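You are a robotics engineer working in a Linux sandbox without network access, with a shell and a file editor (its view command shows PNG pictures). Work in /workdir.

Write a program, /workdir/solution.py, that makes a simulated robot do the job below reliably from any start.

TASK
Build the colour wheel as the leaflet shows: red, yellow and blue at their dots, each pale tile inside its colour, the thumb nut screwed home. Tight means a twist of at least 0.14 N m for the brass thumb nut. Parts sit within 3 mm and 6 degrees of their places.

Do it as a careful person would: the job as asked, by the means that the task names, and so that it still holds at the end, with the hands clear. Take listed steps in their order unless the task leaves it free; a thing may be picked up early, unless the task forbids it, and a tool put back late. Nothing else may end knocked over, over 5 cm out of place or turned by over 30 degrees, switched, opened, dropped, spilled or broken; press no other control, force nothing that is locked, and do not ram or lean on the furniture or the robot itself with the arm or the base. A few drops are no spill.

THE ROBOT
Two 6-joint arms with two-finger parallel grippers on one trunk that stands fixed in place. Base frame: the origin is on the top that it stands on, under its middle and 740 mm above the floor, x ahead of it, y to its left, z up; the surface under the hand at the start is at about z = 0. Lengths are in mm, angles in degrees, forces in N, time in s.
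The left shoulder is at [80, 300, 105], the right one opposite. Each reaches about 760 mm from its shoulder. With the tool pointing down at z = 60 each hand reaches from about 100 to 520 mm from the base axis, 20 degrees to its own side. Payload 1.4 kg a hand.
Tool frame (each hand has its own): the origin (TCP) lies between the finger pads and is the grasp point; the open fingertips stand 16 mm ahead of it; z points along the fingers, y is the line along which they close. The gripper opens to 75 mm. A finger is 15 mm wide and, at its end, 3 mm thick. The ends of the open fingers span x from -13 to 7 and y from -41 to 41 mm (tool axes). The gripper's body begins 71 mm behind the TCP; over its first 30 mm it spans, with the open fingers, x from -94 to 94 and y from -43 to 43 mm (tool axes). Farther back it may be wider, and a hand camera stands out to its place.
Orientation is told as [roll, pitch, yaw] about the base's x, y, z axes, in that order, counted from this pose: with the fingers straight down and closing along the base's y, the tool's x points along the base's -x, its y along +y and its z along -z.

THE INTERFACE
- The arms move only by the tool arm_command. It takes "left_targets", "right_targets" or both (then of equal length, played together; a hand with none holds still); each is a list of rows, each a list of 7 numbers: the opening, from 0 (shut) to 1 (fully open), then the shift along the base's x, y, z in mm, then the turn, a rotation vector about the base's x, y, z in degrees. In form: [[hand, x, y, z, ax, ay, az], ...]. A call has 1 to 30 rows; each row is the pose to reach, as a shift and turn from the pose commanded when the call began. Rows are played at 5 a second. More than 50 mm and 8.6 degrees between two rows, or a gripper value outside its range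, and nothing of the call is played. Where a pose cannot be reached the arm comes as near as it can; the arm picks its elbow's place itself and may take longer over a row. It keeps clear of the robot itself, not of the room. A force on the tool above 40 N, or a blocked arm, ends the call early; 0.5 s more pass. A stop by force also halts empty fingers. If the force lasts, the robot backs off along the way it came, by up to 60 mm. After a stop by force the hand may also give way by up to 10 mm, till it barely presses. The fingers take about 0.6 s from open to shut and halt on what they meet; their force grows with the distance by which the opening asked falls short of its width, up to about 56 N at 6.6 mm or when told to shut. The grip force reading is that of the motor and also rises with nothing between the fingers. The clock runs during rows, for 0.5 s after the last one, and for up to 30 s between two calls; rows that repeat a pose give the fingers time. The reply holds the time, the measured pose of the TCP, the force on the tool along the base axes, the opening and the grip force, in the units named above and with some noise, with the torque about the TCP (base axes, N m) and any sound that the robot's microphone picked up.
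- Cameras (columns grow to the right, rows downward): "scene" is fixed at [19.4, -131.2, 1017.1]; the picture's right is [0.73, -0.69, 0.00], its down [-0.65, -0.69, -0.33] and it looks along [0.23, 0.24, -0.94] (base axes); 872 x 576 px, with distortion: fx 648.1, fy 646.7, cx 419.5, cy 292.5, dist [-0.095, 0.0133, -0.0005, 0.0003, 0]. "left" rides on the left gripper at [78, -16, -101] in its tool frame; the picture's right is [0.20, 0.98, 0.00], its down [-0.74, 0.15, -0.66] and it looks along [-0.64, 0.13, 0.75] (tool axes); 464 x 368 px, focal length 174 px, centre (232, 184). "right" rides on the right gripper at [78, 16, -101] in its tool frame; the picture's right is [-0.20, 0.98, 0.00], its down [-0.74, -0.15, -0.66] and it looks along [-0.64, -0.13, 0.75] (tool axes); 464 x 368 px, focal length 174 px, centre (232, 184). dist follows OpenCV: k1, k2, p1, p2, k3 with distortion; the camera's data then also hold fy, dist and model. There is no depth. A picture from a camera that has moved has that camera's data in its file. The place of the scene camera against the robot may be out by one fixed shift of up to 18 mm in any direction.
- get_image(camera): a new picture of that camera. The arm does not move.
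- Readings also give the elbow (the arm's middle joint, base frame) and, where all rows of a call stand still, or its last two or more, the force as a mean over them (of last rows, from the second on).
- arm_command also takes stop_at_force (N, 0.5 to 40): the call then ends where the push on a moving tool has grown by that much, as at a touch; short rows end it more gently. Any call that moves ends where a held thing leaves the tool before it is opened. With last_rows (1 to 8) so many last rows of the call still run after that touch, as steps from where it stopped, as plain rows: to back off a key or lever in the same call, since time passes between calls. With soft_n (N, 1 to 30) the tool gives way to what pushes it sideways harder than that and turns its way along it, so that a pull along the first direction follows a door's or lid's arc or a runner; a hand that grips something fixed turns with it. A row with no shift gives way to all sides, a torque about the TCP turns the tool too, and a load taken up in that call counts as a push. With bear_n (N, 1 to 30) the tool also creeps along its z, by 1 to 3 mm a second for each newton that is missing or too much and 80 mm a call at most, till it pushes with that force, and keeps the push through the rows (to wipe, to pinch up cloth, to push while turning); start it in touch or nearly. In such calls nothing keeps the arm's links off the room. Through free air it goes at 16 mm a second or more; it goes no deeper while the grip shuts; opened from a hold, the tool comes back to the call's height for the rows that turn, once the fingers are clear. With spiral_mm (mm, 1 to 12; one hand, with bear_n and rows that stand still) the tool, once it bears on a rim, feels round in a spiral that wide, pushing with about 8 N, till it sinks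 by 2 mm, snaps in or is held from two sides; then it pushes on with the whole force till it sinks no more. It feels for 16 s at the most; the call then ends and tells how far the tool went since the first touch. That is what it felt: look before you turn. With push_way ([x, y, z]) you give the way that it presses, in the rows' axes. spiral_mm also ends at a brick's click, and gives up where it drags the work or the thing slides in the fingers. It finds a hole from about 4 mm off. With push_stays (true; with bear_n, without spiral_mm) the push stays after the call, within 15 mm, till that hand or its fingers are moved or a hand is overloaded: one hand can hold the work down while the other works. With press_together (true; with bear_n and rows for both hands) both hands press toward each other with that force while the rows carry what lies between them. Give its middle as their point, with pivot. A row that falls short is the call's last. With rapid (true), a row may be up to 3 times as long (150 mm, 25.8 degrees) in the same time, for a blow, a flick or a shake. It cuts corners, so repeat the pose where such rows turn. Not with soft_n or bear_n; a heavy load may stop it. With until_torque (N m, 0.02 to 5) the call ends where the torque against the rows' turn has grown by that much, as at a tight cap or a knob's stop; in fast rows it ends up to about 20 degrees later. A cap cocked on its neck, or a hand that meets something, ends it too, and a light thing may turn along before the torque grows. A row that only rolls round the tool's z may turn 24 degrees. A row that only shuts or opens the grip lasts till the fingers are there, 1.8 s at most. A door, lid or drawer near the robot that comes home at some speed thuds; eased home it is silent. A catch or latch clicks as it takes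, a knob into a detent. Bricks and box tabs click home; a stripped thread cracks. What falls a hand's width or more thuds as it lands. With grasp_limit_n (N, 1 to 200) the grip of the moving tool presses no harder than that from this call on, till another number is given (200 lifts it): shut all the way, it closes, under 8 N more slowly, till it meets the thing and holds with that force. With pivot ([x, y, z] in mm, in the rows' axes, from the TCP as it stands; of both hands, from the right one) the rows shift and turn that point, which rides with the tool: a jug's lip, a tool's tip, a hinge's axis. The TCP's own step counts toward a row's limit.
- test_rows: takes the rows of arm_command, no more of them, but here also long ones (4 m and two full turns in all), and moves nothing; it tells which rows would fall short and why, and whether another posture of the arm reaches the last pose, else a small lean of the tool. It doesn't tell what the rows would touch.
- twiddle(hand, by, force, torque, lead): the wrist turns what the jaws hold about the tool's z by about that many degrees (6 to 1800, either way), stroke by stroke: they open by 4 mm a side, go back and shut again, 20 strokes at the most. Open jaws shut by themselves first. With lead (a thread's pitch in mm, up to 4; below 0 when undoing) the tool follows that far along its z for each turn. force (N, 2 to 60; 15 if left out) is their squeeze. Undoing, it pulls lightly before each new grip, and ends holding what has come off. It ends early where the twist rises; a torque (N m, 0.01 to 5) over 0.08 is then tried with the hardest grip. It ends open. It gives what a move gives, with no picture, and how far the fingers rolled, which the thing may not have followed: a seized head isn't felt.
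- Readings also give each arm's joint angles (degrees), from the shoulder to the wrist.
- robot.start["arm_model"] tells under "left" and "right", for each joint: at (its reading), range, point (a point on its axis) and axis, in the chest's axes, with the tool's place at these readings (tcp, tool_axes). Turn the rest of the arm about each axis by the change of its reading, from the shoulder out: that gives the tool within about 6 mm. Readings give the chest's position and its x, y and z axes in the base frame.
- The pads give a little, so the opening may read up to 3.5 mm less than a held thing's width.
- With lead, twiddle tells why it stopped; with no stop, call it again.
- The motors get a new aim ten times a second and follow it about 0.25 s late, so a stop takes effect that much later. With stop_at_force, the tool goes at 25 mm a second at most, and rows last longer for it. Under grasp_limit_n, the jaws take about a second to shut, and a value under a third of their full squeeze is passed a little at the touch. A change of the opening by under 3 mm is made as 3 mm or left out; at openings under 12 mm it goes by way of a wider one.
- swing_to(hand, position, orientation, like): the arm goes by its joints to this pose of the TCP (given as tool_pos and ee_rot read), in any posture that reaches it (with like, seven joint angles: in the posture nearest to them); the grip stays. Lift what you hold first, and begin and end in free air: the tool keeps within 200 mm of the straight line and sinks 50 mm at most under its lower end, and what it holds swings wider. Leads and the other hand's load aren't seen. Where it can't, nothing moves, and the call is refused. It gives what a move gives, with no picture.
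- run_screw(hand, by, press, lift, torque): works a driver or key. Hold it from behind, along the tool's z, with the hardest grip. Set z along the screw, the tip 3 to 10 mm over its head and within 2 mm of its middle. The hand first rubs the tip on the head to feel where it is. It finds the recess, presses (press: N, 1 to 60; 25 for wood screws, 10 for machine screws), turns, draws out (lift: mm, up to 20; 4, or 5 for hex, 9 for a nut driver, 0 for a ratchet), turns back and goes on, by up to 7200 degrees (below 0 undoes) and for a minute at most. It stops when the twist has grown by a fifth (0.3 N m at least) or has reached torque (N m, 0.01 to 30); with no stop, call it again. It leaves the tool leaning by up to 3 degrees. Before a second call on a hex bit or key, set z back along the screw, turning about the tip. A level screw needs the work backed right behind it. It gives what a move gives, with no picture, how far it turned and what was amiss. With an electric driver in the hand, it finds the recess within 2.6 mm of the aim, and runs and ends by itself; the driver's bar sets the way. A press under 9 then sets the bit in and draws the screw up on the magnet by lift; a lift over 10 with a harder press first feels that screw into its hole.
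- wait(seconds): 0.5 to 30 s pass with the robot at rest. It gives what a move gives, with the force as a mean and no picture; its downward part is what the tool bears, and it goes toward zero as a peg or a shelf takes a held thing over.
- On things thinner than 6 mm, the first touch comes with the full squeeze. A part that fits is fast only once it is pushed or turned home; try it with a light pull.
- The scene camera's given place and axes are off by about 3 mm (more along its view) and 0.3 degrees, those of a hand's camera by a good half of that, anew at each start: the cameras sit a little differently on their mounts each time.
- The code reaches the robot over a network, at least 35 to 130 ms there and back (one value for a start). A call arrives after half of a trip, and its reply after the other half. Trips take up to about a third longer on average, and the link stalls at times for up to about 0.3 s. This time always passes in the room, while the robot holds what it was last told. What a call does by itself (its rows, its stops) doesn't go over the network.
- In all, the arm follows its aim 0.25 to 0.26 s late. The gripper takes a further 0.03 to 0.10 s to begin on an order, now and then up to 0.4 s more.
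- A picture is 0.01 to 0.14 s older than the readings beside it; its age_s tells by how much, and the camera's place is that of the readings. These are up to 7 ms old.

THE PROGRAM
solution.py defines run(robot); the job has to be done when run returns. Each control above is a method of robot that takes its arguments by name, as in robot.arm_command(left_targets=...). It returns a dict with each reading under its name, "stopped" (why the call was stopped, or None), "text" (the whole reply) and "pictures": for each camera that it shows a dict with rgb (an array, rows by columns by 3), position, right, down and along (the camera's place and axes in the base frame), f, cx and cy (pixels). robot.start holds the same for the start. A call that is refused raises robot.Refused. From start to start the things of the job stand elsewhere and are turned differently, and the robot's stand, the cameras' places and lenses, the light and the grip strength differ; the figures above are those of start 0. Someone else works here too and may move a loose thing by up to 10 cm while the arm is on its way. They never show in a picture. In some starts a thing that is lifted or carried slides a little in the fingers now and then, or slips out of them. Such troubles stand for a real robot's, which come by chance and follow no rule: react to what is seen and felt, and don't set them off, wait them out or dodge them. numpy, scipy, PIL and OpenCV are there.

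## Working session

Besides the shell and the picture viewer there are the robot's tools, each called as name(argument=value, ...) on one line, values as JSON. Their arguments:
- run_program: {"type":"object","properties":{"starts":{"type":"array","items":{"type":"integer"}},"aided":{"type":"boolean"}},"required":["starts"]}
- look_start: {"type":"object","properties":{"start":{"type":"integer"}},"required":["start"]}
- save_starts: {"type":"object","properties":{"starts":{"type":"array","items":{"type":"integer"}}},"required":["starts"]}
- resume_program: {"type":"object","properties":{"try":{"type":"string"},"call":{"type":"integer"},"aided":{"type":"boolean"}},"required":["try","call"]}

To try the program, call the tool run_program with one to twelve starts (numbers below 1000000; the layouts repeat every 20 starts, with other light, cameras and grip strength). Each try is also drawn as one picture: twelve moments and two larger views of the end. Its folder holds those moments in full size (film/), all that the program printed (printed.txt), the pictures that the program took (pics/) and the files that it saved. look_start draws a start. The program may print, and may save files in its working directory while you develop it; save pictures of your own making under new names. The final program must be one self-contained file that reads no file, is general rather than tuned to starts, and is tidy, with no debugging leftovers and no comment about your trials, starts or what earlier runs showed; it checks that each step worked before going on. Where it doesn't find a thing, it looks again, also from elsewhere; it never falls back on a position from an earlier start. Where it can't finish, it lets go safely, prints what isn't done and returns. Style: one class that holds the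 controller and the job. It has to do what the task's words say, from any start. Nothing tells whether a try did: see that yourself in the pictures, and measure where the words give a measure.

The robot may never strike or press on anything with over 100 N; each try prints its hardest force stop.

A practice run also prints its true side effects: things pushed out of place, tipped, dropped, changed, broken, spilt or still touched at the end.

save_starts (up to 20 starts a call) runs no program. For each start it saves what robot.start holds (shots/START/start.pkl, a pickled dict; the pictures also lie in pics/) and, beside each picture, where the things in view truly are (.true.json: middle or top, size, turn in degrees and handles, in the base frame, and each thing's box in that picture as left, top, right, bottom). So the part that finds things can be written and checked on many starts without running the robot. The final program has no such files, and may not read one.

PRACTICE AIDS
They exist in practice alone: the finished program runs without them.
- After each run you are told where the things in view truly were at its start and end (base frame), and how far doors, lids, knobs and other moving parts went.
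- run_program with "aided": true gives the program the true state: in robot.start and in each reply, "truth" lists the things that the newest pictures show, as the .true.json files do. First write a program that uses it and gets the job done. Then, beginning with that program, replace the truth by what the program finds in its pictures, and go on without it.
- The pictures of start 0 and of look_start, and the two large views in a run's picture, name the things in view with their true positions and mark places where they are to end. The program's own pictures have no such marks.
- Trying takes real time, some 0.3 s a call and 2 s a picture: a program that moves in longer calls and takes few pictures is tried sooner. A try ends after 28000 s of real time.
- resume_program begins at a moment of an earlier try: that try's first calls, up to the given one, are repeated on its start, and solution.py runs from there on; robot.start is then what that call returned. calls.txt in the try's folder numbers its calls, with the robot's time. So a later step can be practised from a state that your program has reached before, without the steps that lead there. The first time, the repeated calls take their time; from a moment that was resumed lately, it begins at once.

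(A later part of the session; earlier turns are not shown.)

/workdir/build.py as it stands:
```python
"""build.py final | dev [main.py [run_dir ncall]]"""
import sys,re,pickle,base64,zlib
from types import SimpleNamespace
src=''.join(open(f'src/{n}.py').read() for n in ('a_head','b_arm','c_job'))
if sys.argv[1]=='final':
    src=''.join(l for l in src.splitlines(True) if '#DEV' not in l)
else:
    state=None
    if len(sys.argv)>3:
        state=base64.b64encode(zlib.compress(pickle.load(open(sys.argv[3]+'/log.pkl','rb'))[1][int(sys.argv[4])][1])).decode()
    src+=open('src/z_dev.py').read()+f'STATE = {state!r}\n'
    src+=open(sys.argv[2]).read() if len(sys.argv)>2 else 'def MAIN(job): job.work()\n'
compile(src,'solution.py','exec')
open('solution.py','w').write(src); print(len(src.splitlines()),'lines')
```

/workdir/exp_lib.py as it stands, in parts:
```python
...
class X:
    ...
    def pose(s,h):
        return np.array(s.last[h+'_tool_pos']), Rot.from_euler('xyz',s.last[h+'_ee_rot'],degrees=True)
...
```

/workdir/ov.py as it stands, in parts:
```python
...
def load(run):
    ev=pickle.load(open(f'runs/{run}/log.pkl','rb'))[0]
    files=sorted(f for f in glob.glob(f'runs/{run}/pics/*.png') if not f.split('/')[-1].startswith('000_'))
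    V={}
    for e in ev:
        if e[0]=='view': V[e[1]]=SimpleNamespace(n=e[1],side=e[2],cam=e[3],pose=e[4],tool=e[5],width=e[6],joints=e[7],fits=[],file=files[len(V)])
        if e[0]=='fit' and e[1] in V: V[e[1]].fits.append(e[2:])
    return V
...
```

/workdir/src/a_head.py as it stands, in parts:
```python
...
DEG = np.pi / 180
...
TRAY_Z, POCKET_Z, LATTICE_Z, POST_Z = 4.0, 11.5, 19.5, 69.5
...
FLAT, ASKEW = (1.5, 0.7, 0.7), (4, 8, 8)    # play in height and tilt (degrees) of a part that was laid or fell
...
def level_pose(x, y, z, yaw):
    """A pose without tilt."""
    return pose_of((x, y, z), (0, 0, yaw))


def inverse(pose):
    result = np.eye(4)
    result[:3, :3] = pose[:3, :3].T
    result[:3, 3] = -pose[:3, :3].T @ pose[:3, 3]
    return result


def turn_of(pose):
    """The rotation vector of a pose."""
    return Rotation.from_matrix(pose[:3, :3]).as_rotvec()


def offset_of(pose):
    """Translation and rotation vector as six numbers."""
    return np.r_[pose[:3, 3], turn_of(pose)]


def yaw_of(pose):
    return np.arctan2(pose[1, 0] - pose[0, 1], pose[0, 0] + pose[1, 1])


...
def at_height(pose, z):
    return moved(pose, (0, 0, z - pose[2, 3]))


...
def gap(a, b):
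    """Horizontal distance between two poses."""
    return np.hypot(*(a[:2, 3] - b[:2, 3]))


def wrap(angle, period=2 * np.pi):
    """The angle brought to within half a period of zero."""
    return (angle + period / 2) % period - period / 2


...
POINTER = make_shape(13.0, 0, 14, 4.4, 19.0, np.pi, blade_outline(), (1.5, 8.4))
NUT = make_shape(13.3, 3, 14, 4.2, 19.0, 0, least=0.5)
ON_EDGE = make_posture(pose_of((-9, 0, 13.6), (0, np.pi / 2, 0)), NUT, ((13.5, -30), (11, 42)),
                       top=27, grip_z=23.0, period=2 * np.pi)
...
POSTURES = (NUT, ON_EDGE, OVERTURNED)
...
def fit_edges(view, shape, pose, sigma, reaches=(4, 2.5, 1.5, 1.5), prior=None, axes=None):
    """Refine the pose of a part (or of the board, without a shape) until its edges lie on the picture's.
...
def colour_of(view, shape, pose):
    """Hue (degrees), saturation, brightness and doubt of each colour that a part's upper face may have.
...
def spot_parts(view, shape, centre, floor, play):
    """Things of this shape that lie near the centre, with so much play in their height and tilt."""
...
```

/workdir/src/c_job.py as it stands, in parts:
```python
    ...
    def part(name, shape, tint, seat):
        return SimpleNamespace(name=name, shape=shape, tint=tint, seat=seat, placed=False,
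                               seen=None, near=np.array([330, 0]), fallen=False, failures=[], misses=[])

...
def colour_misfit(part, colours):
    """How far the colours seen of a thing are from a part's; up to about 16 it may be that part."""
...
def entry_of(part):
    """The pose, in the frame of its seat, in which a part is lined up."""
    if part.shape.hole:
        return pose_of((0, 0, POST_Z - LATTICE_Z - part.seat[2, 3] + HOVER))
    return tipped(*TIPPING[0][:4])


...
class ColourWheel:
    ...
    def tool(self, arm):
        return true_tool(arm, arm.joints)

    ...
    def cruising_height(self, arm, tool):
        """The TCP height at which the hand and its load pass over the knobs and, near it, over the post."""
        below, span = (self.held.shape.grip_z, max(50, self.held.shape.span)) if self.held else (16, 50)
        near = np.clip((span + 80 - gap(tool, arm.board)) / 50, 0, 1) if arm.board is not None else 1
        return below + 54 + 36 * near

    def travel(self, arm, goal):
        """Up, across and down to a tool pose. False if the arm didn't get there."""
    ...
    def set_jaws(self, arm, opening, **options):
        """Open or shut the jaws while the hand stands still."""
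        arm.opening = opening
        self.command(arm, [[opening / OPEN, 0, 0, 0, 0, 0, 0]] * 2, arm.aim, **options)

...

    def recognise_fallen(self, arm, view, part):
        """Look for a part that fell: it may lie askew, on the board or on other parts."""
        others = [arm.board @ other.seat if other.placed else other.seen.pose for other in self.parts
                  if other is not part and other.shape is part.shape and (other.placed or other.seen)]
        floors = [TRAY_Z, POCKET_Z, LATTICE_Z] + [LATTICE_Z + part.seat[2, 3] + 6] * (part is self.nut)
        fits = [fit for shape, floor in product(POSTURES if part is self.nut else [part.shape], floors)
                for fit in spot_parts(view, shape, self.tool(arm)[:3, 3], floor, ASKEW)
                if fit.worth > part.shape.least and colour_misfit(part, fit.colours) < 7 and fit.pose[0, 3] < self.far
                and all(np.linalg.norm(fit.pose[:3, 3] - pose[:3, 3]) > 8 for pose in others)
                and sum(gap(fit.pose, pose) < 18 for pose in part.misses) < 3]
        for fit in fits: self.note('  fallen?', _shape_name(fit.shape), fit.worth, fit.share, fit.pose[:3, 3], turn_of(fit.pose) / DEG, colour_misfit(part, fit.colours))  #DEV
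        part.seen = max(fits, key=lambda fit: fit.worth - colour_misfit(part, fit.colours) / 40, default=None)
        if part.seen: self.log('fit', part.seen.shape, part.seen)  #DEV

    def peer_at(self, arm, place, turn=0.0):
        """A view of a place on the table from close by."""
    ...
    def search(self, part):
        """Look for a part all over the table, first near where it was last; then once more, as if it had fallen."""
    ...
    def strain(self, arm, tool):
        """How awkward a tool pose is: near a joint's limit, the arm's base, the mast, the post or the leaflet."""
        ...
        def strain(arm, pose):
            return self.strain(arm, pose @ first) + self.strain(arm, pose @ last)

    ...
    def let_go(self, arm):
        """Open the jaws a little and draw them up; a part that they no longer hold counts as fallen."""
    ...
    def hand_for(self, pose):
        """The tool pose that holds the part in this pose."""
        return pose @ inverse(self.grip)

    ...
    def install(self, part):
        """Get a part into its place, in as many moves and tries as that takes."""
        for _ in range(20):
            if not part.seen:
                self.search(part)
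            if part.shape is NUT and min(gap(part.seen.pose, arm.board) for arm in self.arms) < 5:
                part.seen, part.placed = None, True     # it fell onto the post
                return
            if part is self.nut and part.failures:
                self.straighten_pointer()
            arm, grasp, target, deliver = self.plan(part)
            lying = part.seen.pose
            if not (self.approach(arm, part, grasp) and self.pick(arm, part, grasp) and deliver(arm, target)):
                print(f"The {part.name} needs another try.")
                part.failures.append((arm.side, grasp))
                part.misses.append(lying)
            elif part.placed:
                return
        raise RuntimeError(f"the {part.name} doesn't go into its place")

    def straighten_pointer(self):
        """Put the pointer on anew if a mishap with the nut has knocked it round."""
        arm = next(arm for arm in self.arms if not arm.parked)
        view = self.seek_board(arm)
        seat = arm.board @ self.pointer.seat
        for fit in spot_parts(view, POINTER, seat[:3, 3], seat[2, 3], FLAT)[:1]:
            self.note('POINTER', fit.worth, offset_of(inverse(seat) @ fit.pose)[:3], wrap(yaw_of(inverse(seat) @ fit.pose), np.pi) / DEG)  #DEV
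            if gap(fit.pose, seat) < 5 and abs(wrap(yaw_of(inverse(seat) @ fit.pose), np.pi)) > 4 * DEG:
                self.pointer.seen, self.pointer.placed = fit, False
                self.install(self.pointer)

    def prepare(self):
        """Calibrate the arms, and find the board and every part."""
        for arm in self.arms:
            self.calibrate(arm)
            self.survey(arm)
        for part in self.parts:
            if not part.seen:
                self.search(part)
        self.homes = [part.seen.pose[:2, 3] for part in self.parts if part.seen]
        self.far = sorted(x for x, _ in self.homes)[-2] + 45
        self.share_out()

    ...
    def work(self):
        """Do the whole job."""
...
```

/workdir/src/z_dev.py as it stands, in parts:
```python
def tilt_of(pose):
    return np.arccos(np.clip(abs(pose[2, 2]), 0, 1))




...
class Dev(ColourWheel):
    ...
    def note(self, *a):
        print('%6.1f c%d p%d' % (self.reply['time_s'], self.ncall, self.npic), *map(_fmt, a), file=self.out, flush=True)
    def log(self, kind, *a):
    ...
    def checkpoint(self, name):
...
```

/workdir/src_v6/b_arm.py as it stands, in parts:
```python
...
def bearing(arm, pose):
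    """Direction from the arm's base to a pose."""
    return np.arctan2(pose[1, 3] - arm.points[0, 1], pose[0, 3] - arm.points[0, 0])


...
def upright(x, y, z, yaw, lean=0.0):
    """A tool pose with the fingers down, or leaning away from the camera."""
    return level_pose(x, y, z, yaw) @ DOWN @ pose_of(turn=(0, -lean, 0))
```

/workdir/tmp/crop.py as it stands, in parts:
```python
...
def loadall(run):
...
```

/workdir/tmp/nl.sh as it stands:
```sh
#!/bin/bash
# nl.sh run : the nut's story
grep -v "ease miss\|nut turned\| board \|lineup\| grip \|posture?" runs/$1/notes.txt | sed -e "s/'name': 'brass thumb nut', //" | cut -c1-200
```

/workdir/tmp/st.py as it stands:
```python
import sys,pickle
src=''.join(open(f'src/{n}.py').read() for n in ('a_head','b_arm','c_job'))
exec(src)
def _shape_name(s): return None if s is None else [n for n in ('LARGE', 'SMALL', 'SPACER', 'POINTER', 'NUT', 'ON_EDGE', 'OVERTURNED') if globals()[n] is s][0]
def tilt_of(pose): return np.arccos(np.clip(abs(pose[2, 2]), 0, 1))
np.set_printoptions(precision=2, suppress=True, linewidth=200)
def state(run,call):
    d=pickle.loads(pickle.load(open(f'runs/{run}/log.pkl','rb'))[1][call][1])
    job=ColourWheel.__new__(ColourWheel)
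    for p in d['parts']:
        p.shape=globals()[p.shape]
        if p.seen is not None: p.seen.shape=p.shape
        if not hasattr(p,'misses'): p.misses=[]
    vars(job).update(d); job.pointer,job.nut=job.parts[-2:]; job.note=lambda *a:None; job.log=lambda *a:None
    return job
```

```bash
cd /workdir && tmp/nl.sh 034_start3001 | grep -v "refit\|fallen?\|SEEK" | head -190
```

```text
 773.7 c343 p117 SEARCH thumb nut
 798.3 c351 p121 EXAMINED ON_EDGE [489.18 60.48 56.61] true dz -35.6 tilt 106 at [339.0, -52.0, 35.0] yaw -65.0
 802.0 c353 p122 POINTER 0.66 [-0.28 1.05 -2.38] 33.31
 802.0 c353 p122 PLAN pointer right cost 0.39 yaw 0.00 lean 0.00 relay False [337.69 -5.43]
 824.3 c363 p125 shut 24.90 touched False z 38.72 seen 38.72 off [-0.72 0.43 2.28]
 844.1 c370 p127 SLIPPED pointer 26.00 [-0.19 -0.45 17.39 -0.16 0.01 0.05]
 848.3 c371 p127 LOWERED pointer [1.66 -1.41 -3.39 -0.87 -0.58 0.05]
 851.1 c374 p128 seated pointer 0.72 116 [-0.09 0.01 -0.11 0.00 0.08 -0.07] 0.00 
 851.1 c374 p128 Traceback (most recent call last):
  File "solution.py", line 1621, in run
    MAIN(job)
    ~~~~^^^^^
  File "solution.py", line 1660, in MAIN
    job.install(nut); break
    ~~~~~~~~~~~^^^^^
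  File "solution.py", line 1564, in install
    super().install(part)
    ~~~~~~~~~~~~~~~^^^^^^
  File "solution.py", line 1455, in install
    arm, grasp, target, deliver = self.plan(part)
                                  ~~~~~~~~~^^^^^^
  File "solution.py", line 1103, in plan
    return self.plan_turn(part)
           ~~~~~~~~~~~~~~^^^^^^
  File "solution.py", line 1126, in plan_turn
    lying, spots = levelled(nut.seen.pose), {}
                            ^^^^^^^^^^^^^
AttributeError: 'NoneType' object has no attribute 'pose'

 851.1 c374 p128 END real 86.44
```

```bash
cd /workdir && grep "fallen?\|posture?" runs/034_start3001/notes.txt | cut -c1-150; python3 - <<'EOF'
import cv2,glob,numpy as np
fs=sorted(f for f in glob.glob('/workdir/runs/034_start3001/pics/*.png') if '/000_' not in f and 'scene' not in f)
print(fs)
fs=fs[-11:]; fs=[fs[k] for k in (0,3,4,10)]
ims=[cv2.resize(cv2.imread(f)[:260],None,fx=1.5,fy=1.5,interpolation=cv2.INTER_CUBIC) for f in fs]
cv2.imwrite('/workdir/tmp/a.png',np.vstack([np.hstack(ims[:2]),np.hstack(ims[2:])]))
EOF
```

```text
 777.0 c345 p118   fallen? ON_EDGE 0.57 0.69 [485.73 49.06 60.59] [-2.07 -0.59 -153.50] 2.83
 777.0 c345 p118   fallen? ON_EDGE 0.50 0.50 [328.49 -82.93 68.03] [-0.05 -4.47 6.26] 5.45
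 798.3 c351 p121   posture? NUT 0.64 0.54 [496.60 56.52 52.47] [-8.33 -4.86 -0.15] 1.91
 798.3 c351 p121   posture? ON_EDGE 0.62 0.51 [489.18 60.48 56.61] [-11.77 7.01 131.88] 7.58
 798.3 c351 p121   posture? ON_EDGE 0.49 0.49 [472.51 50.15 68.41] [0.21 -0.38 30.52] 5.14
 798.3 c351 p121   posture? OVERTURNED 0.58 0.47 [495.88 57.70 57.52] [-8.66 5.83 0.00] 1.95
['/workdir/runs/034_start3001/pics/396_right.png', '/workdir/runs/034_start3001/pics/399_right.png', '/workdir/runs/034_start3001/pics/401_right.png', '/workdir/runs/034_start3001/pics/403_right.png', '/workdir/runs/034_start3001/pics/405_right.png', '/workdir/runs/034_start3001/pics/407_right.png', '/workdir/runs/034_start3001/pics/409_right.png', '/workdir/runs/034_start3001/pics/411_right.png', '/workdir/runs/034_start3001/pics/417_right.png', '/workdir/runs/034_start3001/pics/421_right.png', '/workdir/runs/034_start3001/pics/427_right.png']
```

View /workdir/tmp/a.png

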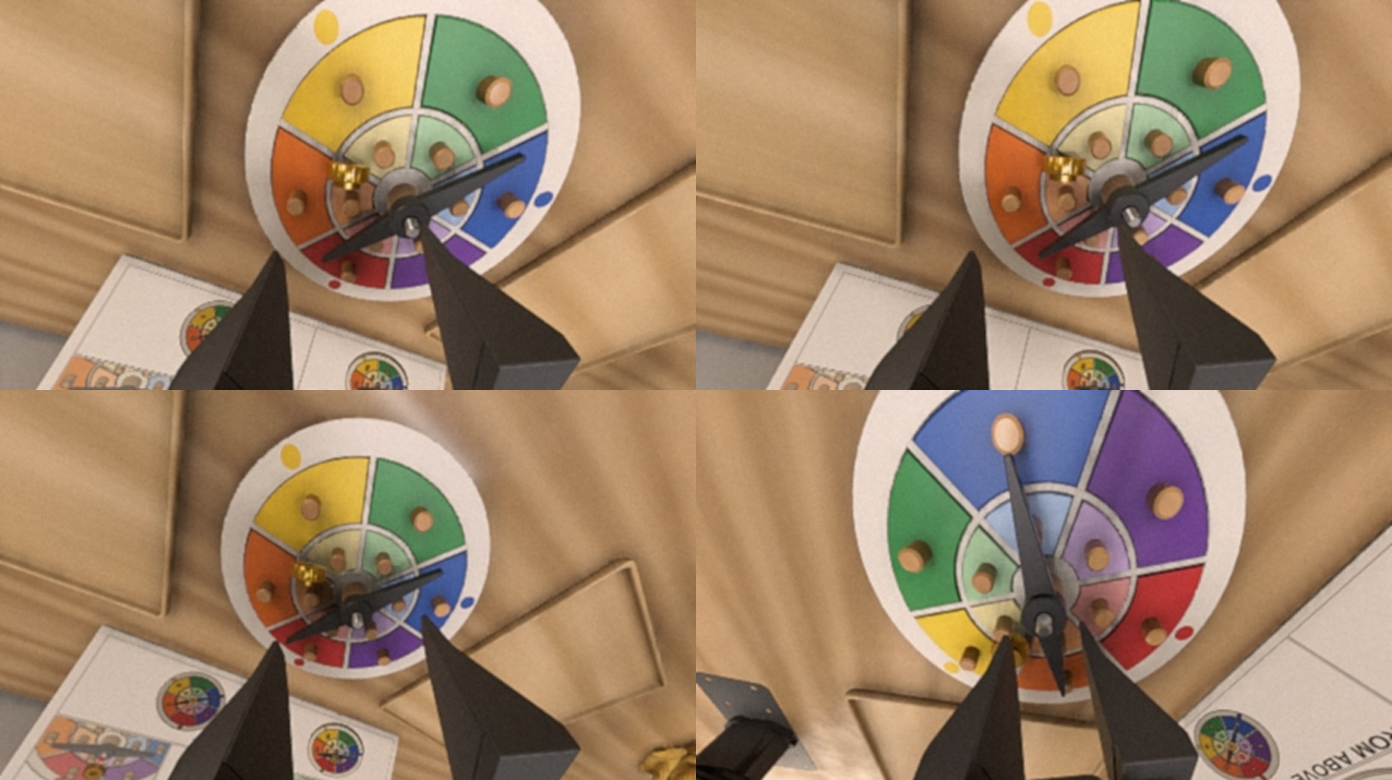

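```bash
cd /workdir && cat > tmp/t12.py <<'EOF'
import time
exec(open('tmp/crop.py').read().split("if __name__")[0])
exec(open('tmp/st.py').read())
V=loadall('034_start3001'); job=state('033_start3001',343); nut=job.nut
for v in V[:5]:
    if v.t is None: continue
    x,y,z=v.t['centre']
    fits=[fit_edges(v.view,ON_EDGE,level_pose(x+dx,y+dy,19.5,yaw*DEG),(20,20,*ASKEW,20),(3,2,1.5)) for yaw in range(0,360,30) for dx in(-3,0,3) for dy in(-3,0,3)]
    f=max(fits,key=share_of)
    print(v.n,v.t,round(f.share,2),f.count,f.pose[:3,3],turn_of(f.pose)/DEG,colour_of(v.view,ON_EDGE,f.pose)[0],colour_misfit(nut,[colour_of(v.view,ON_EDGE,f.pose)]))
    t=time.time()
    for fl in (11.5,19.5):
        for f in spot_parts(v.view,ON_EDGE,v.tool[:3,3],fl,ASKEW): print('    ',fl,round(f.worth,2),f.pose[:3,3],round(colour_misfit(nut,f.colours),1))
    print(time.time()-t)
EOF
python3 tmp/t12.py
```

```text
118 {'name': 'brass thumb nut', 'centre': [339.0, -52.0, 35.0], 'size': [28.0, 28.0, 14.0], 'yaw': -65.0, 'tilt': 106, 'foot_top_z': [18.0, 52.0]} 0.71 105 [332.23 -48.94  20.77] [  3.67   6.06 -66.76] [48.31  0.49  0.55  0.  ] 11.1065049681268
     11.5 0.57 [299.43  -5.66  17.07] 24.0
     11.5 0.54 [315.62 -33.3    9.85] 19.0
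     11.5 0.49 [300.48 -69.87   8.97] 10.0
     19.5 0.55 [298.9    1.06  14.81] 27.9
     19.5 0.5 [315.26 -37.81  20.25] 19.5
     19.5 0.49 [300.19 -70.14  11.75] 9.5
     19.5 0.47 [297.25  57.5   17.55] 30.0
3.4214842319488525
119 {'name': 'brass thumb nut', 'centre': [339.0, -52.0, 35.0], 'size': [28.0, 28.0, 14.0], 'yaw': -65.0, 'tilt': 106, 'foot_top_z': [18.0, 52.0]} 0.77 99 [337.9  -48.22  22.22] [ 1.36 -5.09 26.76] [41.58  0.76  0.47  0.  ] 0.0423922653996964
     11.5 0.58 [334.78  21.51  11.8 ] 30.0
     11.5 0.62 [348.93  65.94  11.29] 30.0
     11.5 0.54 [364.84 -35.86   7.05] 10.2
     11.5 0.51 [367.63  23.87  13.2 ] 30.0
     11.5 0.51 [350.65 -89.44   8.89] 10.6
     11.5 0.51 [400.82 -61.36  10.89] 6.2
     11.5 0.49 [247.72   8.26   1.66] 21.8
     19.5 0.57 [335.23  15.36  16.61] 30.0
     19.5 0.54 [369.82  24.67   8.74] 30.0
     19.5 0.54 [364.58 -42.56  19.16] 11.8
     19.5 0.52 [397.96 -65.93  20.67] 6.4
2.2952377796173096
120 {'name': 'brass thumb nut', 'centre': [339.0, -52.0, 35.0], 'size': [28.0, 28.0, 14.0], 'yaw': -65.0, 'tilt': 106, 'foot_top_z': [18.0, 52.0]} 0.68 102 [336.69 -53.68  19.71] [   8.75    2.34 -158.66] [42.21  0.57  0.68  0.  ] 5.284112335115569
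     11.5 0.64 [349.67 -37.42  17.87] 21.1
     11.5 0.53 [353.51  23.26  15.62] 30.0
     11.5 0.53 [303.79 -10.07  10.31] 30.0
     11.5 0.52 [317.91 -29.81  18.62] 30.0
     11.5 0.48 [346.16  -2.89  13.47] 30.0
     11.5 0.46 [297.6  -81.73   2.04] 6.7
     19.5 0.65 [348.29 -36.7   22.59] 20.8
     19.5 0.51 [318.6  -30.47  19.1 ] 30.0
     19.5 0.49 [351.86  27.46  18.32] 30.0
     19.5 0.48 [345.39  -1.25  17.75] 30.0
     19.5 0.48 [295.22 -73.52  22.92] 5.1
     19.5 0.47 [318.48  28.11  22.91] 30.0
     19.5 0.47 [297.94  -2.97  24.73] 30.0
3.4205875396728516
121 {'name': 'brass thumb nut', 'centre': [339.0, -52.0, 35.0], 'size': [28.0, 28.0, 14.0], 'yaw': -65.0, 'tilt': 106, 'foot_top_z': [18.0, 52.0]} 0.63 102 [339.67 -44.72  13.9 ] [  2.     3.71 -63.39] [39.68  0.59  0.58  0.  ] 4.455575626823533
     11.5 0.53 [356.71 -38.75  19.19] 13.9
     11.5 0.49 [298.94   0.7   15.3 ] 30.0
     11.5 0.49 [315.42 -35.01  10.65] 23.6
     11.5 0.49 [384.7  -74.45   7.48] 9.1
     11.5 0.47 [298.72  72.1    9.87] 30.0
     19.5 0.53 [344.1    9.01  16.68] 30.0
     19.5 0.56 [360.16 -42.78  22.4 ] 15.1
     19.5 0.5 [315.13 -35.51  13.25] 23.6
     19.5 0.48 [297.09  -3.68  20.  ] 30.0
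     19.5 0.46 [378.38 -73.55  19.8 ] 10.5
3.294196367263794
122 {'name': 'brass thumb nut', 'centre': [339.0, -52.0, 35.0], 'size': [28.0, 28.0, 14.0], 'yaw': -65.0, 'tilt': 106, 'foot_top_z': [18.0, 52.0]} 0.75 105 [337.44 -54.72  22.96] [ -0.15   0.03 101.67] [38.38  0.67  0.48  0.  ] 1.6827346406164723
     11.5 0.54 [301.83  71.31  12.9 ] 30.0
     11.5 0.57 [402.7   18.23  15.71] 30.0
     11.5 0.54 [319.21  31.21  15.08] 30.0
     11.5 0.49 [402.68 -58.38   7.8 ] 5.8
     11.5 0.48 [303.15 -70.39  15.78] 4.8
     11.5 0.45 [261.22   3.76  11.44] 19.4
     19.5 0.53 [300.29  65.08  21.94] 30.0
     19.5 0.54 [321.41  34.17  21.07] 30.0
     19.5 0.47 [399.31 -58.87  13.13] 5.7
     19.5 0.47 [302.08 -70.92  20.1 ] 4.6
3.025181770324707
```

```bash
cd /workdir && python3 - <<'EOF'
p='/workdir/src/c_job.py'; s=open(p).read()
def rep(a,b):
    global s
    assert s.count(a)==1,a
    s=s.replace(a,b)
rep('''            if part is self.nut and part.failures:
                self.straighten_pointer()
            arm, grasp''','''            arm, grasp''')
rep('''        for _ in range(20):
            if not part.seen:
''','''        for _ in range(20):
            if part is self.nut and part.failures:
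                self.straighten_pointer()
            if not part.seen:
''')
a=s.index('    def recognise_fallen'); b=s.index('        for fit in fits: self.note(\'  fallen?\'')
s=s[:a]+'''    def recognise_fallen(self, arm, view, part):
        """Look for a part that fell: it may lie askew, on the board or on other parts, and the nut on the post."""
        def plausible(fit):
            return (fit.worth > part.shape.least and colour_misfit(part, fit.colours) < 7
                    and fit.pose[0, 3] < self.far and (fit.pose[2, 3] < 45 or gap(fit.pose, arm.board) < 5)
                    and all(np.linalg.norm(fit.pose[:3, 3] - pose[:3, 3]) > 8 for pose in others)
                    and sum(gap(fit.pose, pose) < 18 for pose in part.misses) < 3)

        others = [arm.board @ other.seat if other.placed else other.seen.pose for other in self.parts
                  if other is not part and other.shape is part.shape and (other.placed or other.seen)]
        ways = list(product(POSTURES if part is self.nut else [part.shape], (TRAY_Z, POCKET_Z, LATTICE_Z)))
        ways += [(NUT, LATTICE_Z + part.seat[2, 3] + 6)] if part is self.nut else []
        fits = [fit for shape, floor in ways for fit in spot_parts(view, shape, self.tool(arm)[:3, 3], floor, ASKEW)
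                if plausible(fit)]
'''+s[b:]
open(p,'w').write(s)
EOF
python3 build.py dev tmp/m.py runs/033_start3001 343
```

```text
1668 lines
```

resume_program(try="033_start3001", call=343, aided=true)

```text
start 3001: the program ran to its end; ended at 2061 s after 545 calls; force stops 0; side effects: none; picture: runs/035_start3001/film.png
truly, at the start (base frame, mm): colour wheel board middle [339.0, -5.0, 34.0], turned -91.0 degrees; large red tile middle [333.0, -225.0, 18.0], turned -77.0 degrees; large orange tile middle [442.0, 314.0, 18.0], turned -111.0 degrees; large yellow tile middle [264.0, 343.0, 18.0], turned 71.0 degrees; large green tile middle [235.0, -233.0, 18.0], turned -91.0 degrees; large blue tile middle [349.0, 325.0, 18.0], turned -85.0 degrees; large purple tile middle [433.0, -216.0, 18.0], turned 101.0 degrees; small pale red tile middle [238.0, 226.0, 18.0], turned -69.0 degrees; small pale orange tile middle [312.0, -321.0, 18.0], turned 10.0 degrees; small pale yellow tile middle [382.0, -313.0, 18.0], turned -165.0 degrees; small pale green tile middle [370.0, 208.0, 18.0], turned -119.0 degrees; small pale blue tile middle [242.0, -328.0, 18.0], turned -15.0 degrees; small pale purple tile middle [305.0, 214.0, 18.0], turned 61.0 degrees; wooden spacer middle [437.0, 192.0, 16.0], turned -99.0 degrees; black pointer middle [303.0, -380.0, 11.0], turned -85.0 degrees; brass thumb nut middle [447.0, -346.0, 11.0], turned 95.0 degrees
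truly, at the end (base frame, mm): colour wheel board middle [338.0, -6.0, 34.0], turned -92.0 degrees; large red tile middle [413.0, -10.0, 25.0], turned -92.0 degrees; large orange tile middle [373.0, -72.0, 25.0], turned -151.0 degrees; large yellow tile middle [299.0, -70.0, 25.0], turned 148.0 degrees; large green tile middle [263.0, -4.0, 25.0], turned 88.0 degrees; large blue tile middle [303.0, 59.0, 25.0], turned 28.0 degrees; large purple tile middle [377.0, 57.0, 25.0], turned -32.0 degrees; small pale red tile middle [375.0, -7.0, 25.0], turned -92.0 degrees; small pale orange tile middle [355.0, -39.0, 25.0], turned -152.0 degrees; small pale yellow tile middle [318.0, -38.0, 25.0], turned 148.0 degrees; small pale green tile middle [301.0, -6.0, 25.0], turned 88.0 degrees; small pale blue tile middle [320.0, 26.0, 25.0], turned 28.0 degrees; small pale purple tile middle [358.0, 25.0, 25.0], turned -32.0 degrees; wooden spacer middle [338.0, -6.0, 31.0], turned -99.0 degrees; black pointer middle [338.0, -7.0, 50.0], turned 28.0 degrees; brass thumb nut middle [338.0, -6.0, 72.0], turned -158.0 degrees
The thumb nut isn't in the fingers.
The thumb nut needs another try.
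The thumb nut isn't in the fingers.
The thumb nut isn't in the fingers.
The thumb nut needs another try.
The thumb nut isn't in the fingers.
The thumb nut isn't in the fingers.
The thumb nut isn't in the fingers.
The thumb nut needs another try.
The thumb nut isn't in the fingers.
The thumb nut isn't in the fingers.
Not done: the thumb nut isn't tight
time 2061.3 placed 15
```

```bash
cd /workdir && tmp/nl.sh 035_start3001 | grep -v "refit\|fallen?\|SEEK\|PLAN turn\|SLIPPED po\|LOWERED" | cut -c1-160 | head -190
```

```text
 776.9 c345 p118 POINTER 0.70 [-0.29 1.40 -2.39] 33.40
 776.9 c345 p118 PLAN pointer right cost 0.38 yaw 0.00 lean 0.00 relay False [336.97 -5.04]
 796.9 c353 p120 shut 24.80 touched False z 38.79 seen 38.79 off [0.47 -0.38 0.96]
 823.5 c364 p123 seated pointer 0.68 117 [0.13 0.32 -0.24 0.00 0.14 -0.20] 0.00 
 823.5 c364 p123 SEARCH thumb nut
 847.7 c372 p127 EXAMINED OVERTURNED [324.72 -57.97 19.66] true dz -0.8 tilt 180 at [326.0, -58.0, 28.0] yaw -62.0
 847.7 c372 p127 PLAN to turn left OVERTURNED 11.02 [314.60 260.74] 70.00
 875.2 c381 p129 shut 26.70 touched True z 22.88 seen 23.54 off [0.32 0.02 1.32]
 876.8 c383 p130 SIDES [0.61 0.62] OVERTURNED
 891.8 c389 p131 POINTER 0.57 [-36.53 174.12 0.53] -30.53
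 906.9 c396 p133 shut 26.70 touched True z 5.77 seen 5.80 off [0.96 0.63 0.20]
 923.7 c404 p135 POINTER 0.51 [-16.38 163.12 -0.12] -31.40
 939.1 c411 p137 shut 26.60 touched True z 5.49 seen 3.88 off [0.93 1.04 2.43]
 958.5 c420 p139 POINTER 0.50 [-13.80 161.86 -0.11] -31.17
 958.5 c420 p139 PLAN thumb nut left cost 0.37 yaw 150.00 lean 0.00 relay False [342.06 -8.12]
 976.6 c427 p141 shut 26.50 touched True z 2.54 seen 2.97 off [-0.02 0.02 1.45]
 978.2 c428 p141 STOPPED stopped in row 5 (left hand): the held thing left the tool; the commanded pose is now the measured one
 978.2 c429 p142 SIDES [0.41 0.38] NUT
 978.2 c429 p142 LOST thumb nut 0.00 [313.98 262.89 27.79]
 987.2 c433 p143 POINTER 0.51 [-24.79 166.45 0.43] -29.46
 987.2 c433 p143 SEARCH thumb nut
 991.5 c435 p144   saw thumb nut 0.87 [304.15 263.78 4.63] -0.00 [44.30 0.68 0.81 0.00] 1.26 
1005.7 c441 p147 EXAMINED NUT [303.40 262.67 6.75] true dz -0.6 tilt 0 at [305.0, 264.0, 11.0] yaw 25.0
1005.7 c441 p147 PLAN thumb nut left cost 3.90 yaw -90.00 lean 0.00 relay True [180.00 20.00]
1024.8 c448 p149 shut 26.60 touched True z 3.59 seen 3.08 off [0.12 0.44 0.81]
1026.4 c450 p150 SIDES [0.74 0.48] NUT
1042.9 c456 p151 POINTER 0.74 [1.43 0.28 -2.14] 0.06
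1042.9 c456 p151 PLAN thumb nut right cost 0.31 yaw -150.00 lean 0.00 relay False [336.34 -3.78]
1071.5 c466 p153 shut 26.60 touched True z 4.04 seen 1.14 off [0.48 -0.79 0.22]
1073.1 c468 p154 SIDES [0.87 0.46] NUT
1073.1 c468 p154 ARRIVED {'centre': [179.0, 21.0, 29.0], 'size': [28.0, 28.0, 14.0], 'yaw': -36.0, 'tilt': 1, 'foot_top_z': [22.0, 37.0]}
1079.6 c469 p154 DROP 1 [332.36 -39.52 115.50] 2.35
1082.2 c471 p154 LOST thumb nut 0.00 [330.84 -41.77 99.99]
1085.1 c473 p154 CHECKPOINT dropped
1087.3 c475 p155 POINTER 0.45 [153.83 68.17 -0.22] -22.99
1087.3 c475 p155 SEARCH thumb nut
1110.5 c483 p159 EXAMINED OVERTURNED [333.72 -49.21 22.29] true dz -1.4 tilt 180 at [334.0, -50.0, 28.0] yaw -72.0
1110.5 c483 p159 PLAN to turn left OVERTURNED 25.02 [314.60 260.74] 30.00
1133.5 c491 p161 shut 26.30 touched True z 22.79 seen 22.60 off [-0.15 0.70 0.32]
1135.3 c492 p161 STOPPED stopped in row 5 (left hand): the held thing left the tool; the commanded pose is now the measured one
1135.3 c493 p162 SIDES [0.46 0.42] OVERTURNED
1135.3 c493 p162 LOST thumb nut 0.00 [337.99 -52.47 41.80]
1141.8 c497 p163 POINTER 0.73 [1.22 1.07 -2.87] 10.77
1141.8 c497 p163 PLAN pointer right cost 0.39 yaw 180.00 lean 0.00 relay False [337.61 -5.43]
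1168.8 c508 p166 shut 24.80 touched False z 39.94 seen 39.94 off [0.18 0.51 2.07]
1190.0 c518 p169 seated pointer 0.63 117 [0.58 0.23 -0.17 0.03 0.14 -0.22] 0.00 
1190.0 c518 p169 SEARCH thumb nut
1213.1 c526 p173 EXAMINED OVERTURNED [333.39 -50.28 22.77] true dz 1.4 tilt 180 at [334.0, -51.0, 28.0] yaw -77.0
1213.1 c526 p173 PLAN to turn left OVERTURNED 25.03 [314.60 260.74] 30.00
1236.9 c534 p175 shut 26.00 touched True z 22.80 seen 23.72 off [-0.31 0.48 1.84]
1238.5 c536 p176 SIDES [0.52 0.67] OVERTURNED
1252.9 c542 p177 POINTER 0.49 [-44.19 177.05 0.80] -28.78
1270.2 c549 p179 shut 26.00 touched True z 3.82 seen 4.36 off [0.96 0.54 0.44]
1286.5 c557 p181 POINTER 0.84 [1.63 0.73 -3.29] 9.14
1286.5 c557 p181 PLAN pointer right cost 0.41 yaw 180.00 lean 0.00 relay False [335.94 -3.37]
1310.5 c566 p183 shut 24.60 touched False z 39.72 seen 39.72 off [-0.63 1.19 -0.75]
1349.3 c582 p187 seated pointer 0.74 117 [0.09 -0.14 -0.26 -0.03 0.17 -0.06] 0.07 
1368.8 c590 p189 shut 26.00 touched True z 3.76 seen 2.87 off [-0.13 -0.73 2.78]
1385.4 c598 p191 POINTER 0.50 [-21.51 164.67 0.54] -30.99
1385.4 c598 p191 PLAN thumb nut left cost 0.37 yaw -150.00 lean 0.00 relay False [341.25 -8.80]
1404.5 c606 p193 shut 26.00 touched True z 3.40 seen 3.44 off [0.27 -1.07 1.81]
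1406.1 c608 p194 SIDES [0.84 0.51] NUT
1406.1 c608 p194 ARRIVED {'centre': [301.0, 258.0, 35.0], 'size': [28.0, 28.0, 14.0], 'yaw': -17.0, 'tilt': 0, 'foot_top_z': [28.0, 42.0]}
1410.0 c609 p194 DROP 2 [340.55 23.80 116.75] 9.78
1412.4 c611 p194 LOST thumb nut 0.00 [342.62 22.19 98.83]
1415.2 c613 p194 CHECKPOINT dropped
1418.4 c615 p195 POINTER 0.75 [1.04 0.68 -2.61] 5.93
1418.4 c615 p195 PLAN pointer right cost 0.40 yaw 180.00 lean 0.00 relay False [336.21 -4.08]
1445.5 c625 p197 shut 24.80 touched False z 40.53 seen 40.53 off [0.42 0.62 2.15]
1466.5 c635 p200 seated pointer 0.71 117 [-0.06 -0.07 -0.22 0.02 0.14 0.46] 0.00 
1466.5 c635 p200 SEARCH thumb nut
1495.6 c644 p204 EXAMINED OVERTURNED [339.44 55.10 21.65] true dz 0.4 tilt 180 at [338.0, 57.0, 28.0] yaw -43.0
1495.6 c644 p204 PLAN to turn left OVERTURNED 0.12 [314.60 260.74] 40.00
1513.4 c651 p206 shut 26.70 touched True z 20.43 seen 19.89 off [-0.74 0.22 1.75]
1515.0 c653 p207 SIDES [0.54 0.72] OVERTURNED
1532.5 c660 p208 POINTER 0.49 [-15.64 163.13 0.49] -31.25
1547.5 c667 p210 shut 26.20 touched True z 5.97 seen 5.02 off [1.12 0.09 0.39]
1564.3 c675 p212 POINTER 0.51 [-19.57 164.83 0.35] -30.84
1579.8 c682 p214 shut 26.00 touched True z 5.57 seen 4.09 off [-0.08 0.49 0.88]
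1596.3 c690 p216 POINTER 0.49 [-28.53 178.40 -1.11] -29.08
1596.3 c690 p216 PLAN thumb nut left cost 0.37 yaw 150.00 lean 0.00 relay False [341.42 -8.77]
1616.9 c698 p218 shut 26.20 touched True z 2.68 seen 5.81 off [0.75 -0.76 2.47]
1618.5 c700 p219 SIDES [0.66 0.43] NUT
1618.5 c700 p219 ARRIVED {'centre': [315.0, 266.0, 36.0], 'size': [28.0, 28.0, 14.0], 'yaw': 24.0, 'tilt': 1, 'foot_top_z': [29.0, 44.0]}
1622.4 c701 p219 DROP 3 [339.52 29.94 118.73] 7.11
1625.0 c703 p219 LOST thumb nut 0.00 [341.90 29.31 104.32]
1627.8 c705 p219 CHECKPOINT dropped
1631.3 c707 p220 POINTER 0.53 [-27.10 169.22 0.77] -30.67
1631.3 c707 p220 SEARCH thumb nut
1654.9 c715 p224 EXAMINED ON_EDGE [337.16 38.30 20.98] true dz 5.0 tilt 48 at [331.0, 41.0, 32.0] yaw -91.0
1654.9 c715 p224 PLAN to turn right ON_EDGE 27.71 [303.71 -296.88] -80.00
1677.9 c723 p226 shut 27.20 touched True z 21.35 seen 18.53 off [0.44 -2.02 3.80]
1699.5 c732 p228 POINTER 0.68 [-0.46 0.38 -1.79] 12.12
1699.5 c732 p228 PLAN pointer right cost 0.39 yaw 180.00 lean 0.00 relay False [336.72 -5.76]
1718.7 c740 p230 shut 24.60 touched False z 40.27 seen 40.27 off [0.11 1.42 0.80]
1742.7 c752 p234 seated pointer 0.74 117 [-0.00 -0.20 -0.29 0.01 0.19 0.13] 0.01 
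1761.3 c760 p236 shut 26.50 touched True z 1.82 seen 0.34 off [0.04 -0.82 -0.46]
1763.0 c761 p236 STOPPED stopped in row 5 (right hand): the held thing left the tool; the commanded pose is now the measured one
1763.0 c762 p237 LOST thumb nut 0.00 [304.58 -310.26 27.37]
1772.4 c766 p238 POINTER 0.61 [2.92 -0.17 -0.87] 0.24
1772.4 c766 p238 SEARCH thumb nut
1790.2 c774 p242 EXAMINED NUT [303.87 -314.78 6.84] true dz -10.0 tilt 0 at [309.0, -314.0, 11.0] yaw -4.0
1790.2 c774 p242 PLAN thumb nut right cost 3.87 yaw 75.00 lean 0.00 relay True [170.00 0.00]
1807.7 c781 p244 shut 26.30 touched True z 2.57 seen 1.48 off [0.82 -0.22 0.81]
1809.3 c783 p245 SIDES [0.83 0.41] NUT
1826.3 c789 p246 POINTER 0.67 [-0.35 0.24 -1.35] -0.20
1826.3 c789 p246 PLAN thumb nut right cost 0.29 yaw -120.00 lean 0.00 relay False [337.93 -7.30]
1845.4 c796 p248 shut 26.70 touched True z 3.77 seen 2.73 off [0.08 -0.08 -0.18]
1847.0 c798 p249 SIDES [0.85 0.37] NUT
1847.0 c798 p249 ARRIVED {'centre': [173.0, -5.0, 31.0], 'size': [28.0, 28.0, 14.0], 'yaw': -93.0, 'tilt': 1, 'foot_top_z': [23.0, 38.0]}
1851.8 c799 p249 DROP 4 [356.55 -309.66 77.71] 7.46
1854.4 c801 p249 LOST thumb nut 0.00 [357.31 -308.10 57.03]
1857.2 c803 p249 CHECKPOINT dropped
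1860.8 c805 p250 SEARCH thumb nut
1865.4 c807 p251   saw thumb nut 0.88 [357.52 -302.95 3.95] -0.00 [42.07 0.76 0.57 0.00] 0.03 
1877.6 c813 p254 EXAMINED NUT [358.29 -302.00 1.77] true dz 0.0 tilt 0 at [362.0, -301.0, 11.0] yaw 169.0
1877.6 c813 p254 PLAN thumb nut right cost 3.87 yaw 90.00 lean 0.00 relay True [170.00 0.00]
1900.5 c822 p257 shut 26.30 touched True z 2.27 seen 1.05 off [0.69 -0.46 0.42]
1902.1 c824 p258 SIDES [0.81 0.35] NUT
1919.8 c830 p259 POINTER 0.72 [-0.53 -0.22 -1.01] -0.35
1919.8 c830 p259 PLAN thumb nut right cost 0.29 yaw 90.00 lean 0.00 relay False [338.11 -7.19]
1938.7 c837 p261 shut 26.30 touched True z 3.97 seen 3.23 off [0.36 0.17 -0.08]
1940.3 c839 p262 SIDES [0.85 0.34] NUT
1940.3 c839 p262 ARRIVED {'centre': [169.0, -6.0, 31.0], 'size': [28.0, 28.0, 14.0], 'yaw': -131.0, 'tilt': 1, 'foot_top_z': [23.0, 38.0]}
1945.6 c840 p262 DROP 5 [352.09 -95.26 112.80] 0.76
1948.2 c842 p262 LOST thumb nut 0.00 [353.64 -94.98 96.10]
1951.0 c844 p262 CHECKPOINT dropped
1953.8 c846 p263 POINTER 0.59 [1.36 0.41 -1.69] 0.05
1953.8 c846 p263 SEARCH thumb nut
1977.1 c854 p267 EXAMINED NUT [347.55 -94.25 24.30] true dz -0.6 tilt 0 at [352.0, -94.0, 28.0] yaw 145.0
1977.1 c854 p267 PLAN thumb nut right cost 3.92 yaw 75.00 lean 0.00 relay True [170.00 0.00]
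1994.1 c861 p269 shut 26.50 touched True z 20.47 seen 20.97 off [0.58 0.61 1.71]
1995.7 c863 p270 SIDES [0.67 0.33] NUT
2012.4 c869 p271 PLAN thumb nut right cost 0.29 yaw -120.00 lean 0.00 relay False [338.08 -7.58]
2030.8 c876 p273 shut 26.70 touched True z 3.96 seen 2.03 off [-2.11 -0.13 1.02]
2032.4 c878 p274 SIDES [0.87 0.38] NUT
2032.4 c878 p274 ARRIVED {'centre': [171.0, -5.0, 31.0], 'size': [28.0, 28.0, 14.0], 'yaw': 55.0, 'tilt': 1, 'foot_top_z': [24.0, 38.0]}
2053.0 c885 p276 SLIPPED thumb nut 12.00 [0.03 -0.45 6.72 0.07 -0.18 -0.20]
2056.2 c887 p276 INSTALLED {'centre': [339.0, -7.0, 82.0], 'size': [28.0, 28.0, 14.0], 'yaw': -156.0, 'tilt': 1, 'foot_top_z': [74.0, 89.0]}
2061.3 c888 p276 END real 1331.37
```

```bash
cd /workdir && python3 - <<'EOF'
p='/workdir/src/c_job.py'; s=open(p).read()
a=s.index("        for fit in spot_parts(view, POINTER, seat"); b=s.index('    def prepare(self):')
s=s[:a]+'''        fit = max((fit_edges(view, POINTER, seat @ level_pose(0, 0, 0, yaw), (1, 1, 0.3, 0.3, 0.3, 4), (3, 2, 1.5))
                   for yaw in np.arange(-90, 90, 4) * DEG), key=share_of)
        self.note('POINTER', fit.share, fit.count, offset_of(inverse(seat) @ fit.pose)[:3], yaw_of(inverse(seat) @ fit.pose) / DEG)  #DEV
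        if fit.share > 0.5 and abs(yaw_of(inverse(seat) @ fit.pose)) > 4 * DEG:
            fit.shape, fit.worth, fit.colours = POINTER, fit.share, [colour_of(view, POINTER, fit.pose)]
            self.pointer.seen, self.pointer.placed = fit, False
            self.install(self.pointer)

'''+s[b:]
open(p,'w').write(s)
EOF
cat > tmp/t13.py <<'EOF'
exec(open('tmp/crop.py').read().split("if __name__")[0])
exec(open('tmp/st.py').read())
import re
run='035_start3001'
ev,st,hist=pickle.load(open(f'runs/{run}/log.pkl','rb'))
V={v.n:(v,T) for v,T in zip(loadall(run),hist)}
job=state('033_start3001',343)
for l in open(f'runs/{run}/notes.txt'):
    if ' POINTER ' in l:
        n=int(re.search(r' p(\d+) ',l).group(1)); v,T=V[n]
        T=T.get('things',[]) if isinstance(T,dict) else T
        board=[f[1] for f in v.fits if f[0] is None][-1]; seat=board@job.pointer.seat
        fs=[fit_edges(v.view, POINTER, seat @ level_pose(0, 0, 0, yaw), (1, 1, 0.3, 0.3, 0.3, 4), (3, 2, 1.5)) for yaw in np.arange(-90, 90, 4) * DEG]
        f=max(fs,key=share_of); y=yaw_of(inverse(seat)@f.pose)
        other=max(g.share for g in fs if abs(wrap(yaw_of(inverse(seat)@g.pose)-y,np.pi))>6*DEG)
        ty=[t['yaw'] for t in T if 'pointer' in t['name']]
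        print(n,v.side,'%.2f %d other %.2f yaw %.1f'%(f.share,f.count,other,y/DEG),'true',[wrap(t+151.5,180) for t in ty])
EOF
python3 tmp/t13.py
```

```text
118 right 0.70 139 other 0.46 yaw 33.5 true [33.5]
131 left 0.71 120 other 0.55 yaw -0.4 true [-0.5]
135 left 0.71 123 other 0.57 yaw -0.3 true [-0.5]
139 left 0.73 122 other 0.61 yaw -0.4 true [-0.5]
143 left 0.70 115 other 0.52 yaw -0.4 true [-0.5]
151 left 0.67 130 other 0.55 yaw -0.3 true [-0.5]
155 right 0.73 146 other 0.43 yaw 10.8 true [10.5]
163 left 0.73 116 other 0.57 yaw 10.7 true [10.5]
177 left 0.79 97 other 0.60 yaw 8.6 true [9.5]
181 left 0.77 116 other 0.55 yaw 9.1 true [9.5]
191 left 0.69 115 other 0.54 yaw -0.4 true [-0.5]
195 left 0.74 116 other 0.55 yaw 5.8 true [5.5]
208 left 0.69 118 other 0.58 yaw 0.1 true [0.5]
212 left 0.71 117 other 0.57 yaw 0.1 true [0.5]
216 left 0.62 120 other 0.52 yaw 0.1 true [0.5]
220 left 0.75 106 other 0.54 yaw 6.1 true [6.5]
228 right 0.71 151 other 0.45 yaw 12.3 true [12.5]
238 right 0.64 146 other 0.47 yaw -0.0 true [0.5]
246 right 0.68 146 other 0.47 yaw -0.0 true [0.5]
259 right 0.72 146 other 0.54 yaw -0.0 true [0.5]
263 right 0.69 146 other 0.49 yaw -0.0 true [0.5]
```

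```bash
cd /workdir && cat > tmp/g5.py <<'EOF'
def nut_truth(job):
    T = job.robot.truth or []
    T = T.get('things', []) if isinstance(T, dict) else T
    return next((t for t in T if 'nut' in t['name']), None)
def MAIN(job, rounds=2):
    nut = job.nut; real = job.insert; rng = np.random.default_rng(int(abs(job.robot.start['left_tool_pos'][0] * 997 + job.robot.start['right_tool_pos'][2] * 7919))); done = [0]
    def insert(arm, target):
        if job.held is not nut or nut.shape is not NUT: return real(arm, target)
        job.note('ARRIVED', str(nut_truth(job)))
        if done[0] >= rounds: return real(arm, target)
        done[0] += 1
        here = job.tool(arm); goal = job.hand_for(target @ entry_of(nut))
        share = rng.uniform(0, 1) ** 1.5
        xy = here[:2, 3] + share * (goal[:2, 3] - here[:2, 3])
        heading = bearing(arm, level_pose(*xy, 0, 0))
        for _ in range(50):
            pose = upright(*xy, 0, heading + rng.uniform(-1.5, 1.5), rng.uniform(0, 25) * DEG)
            pose = at_height(pose, job.cruising_height(arm, pose) + rng.uniform(0, 10))
            if job.strain(arm, pose) < 3: break
        job.travel(arm, pose)
        job.note('DROP', done[0], pose[:3, 3], tilt_of(pose) / DEG)
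        job.set_jaws(arm, 45); job.set_jaws(arm, 0); job.let_go(arm)
        job.checkpoint('dropped')
        return False
    job.insert = insert
    job.work()
EOF
python3 build.py dev tmp/g5.py
```

```text
1659 lines
```

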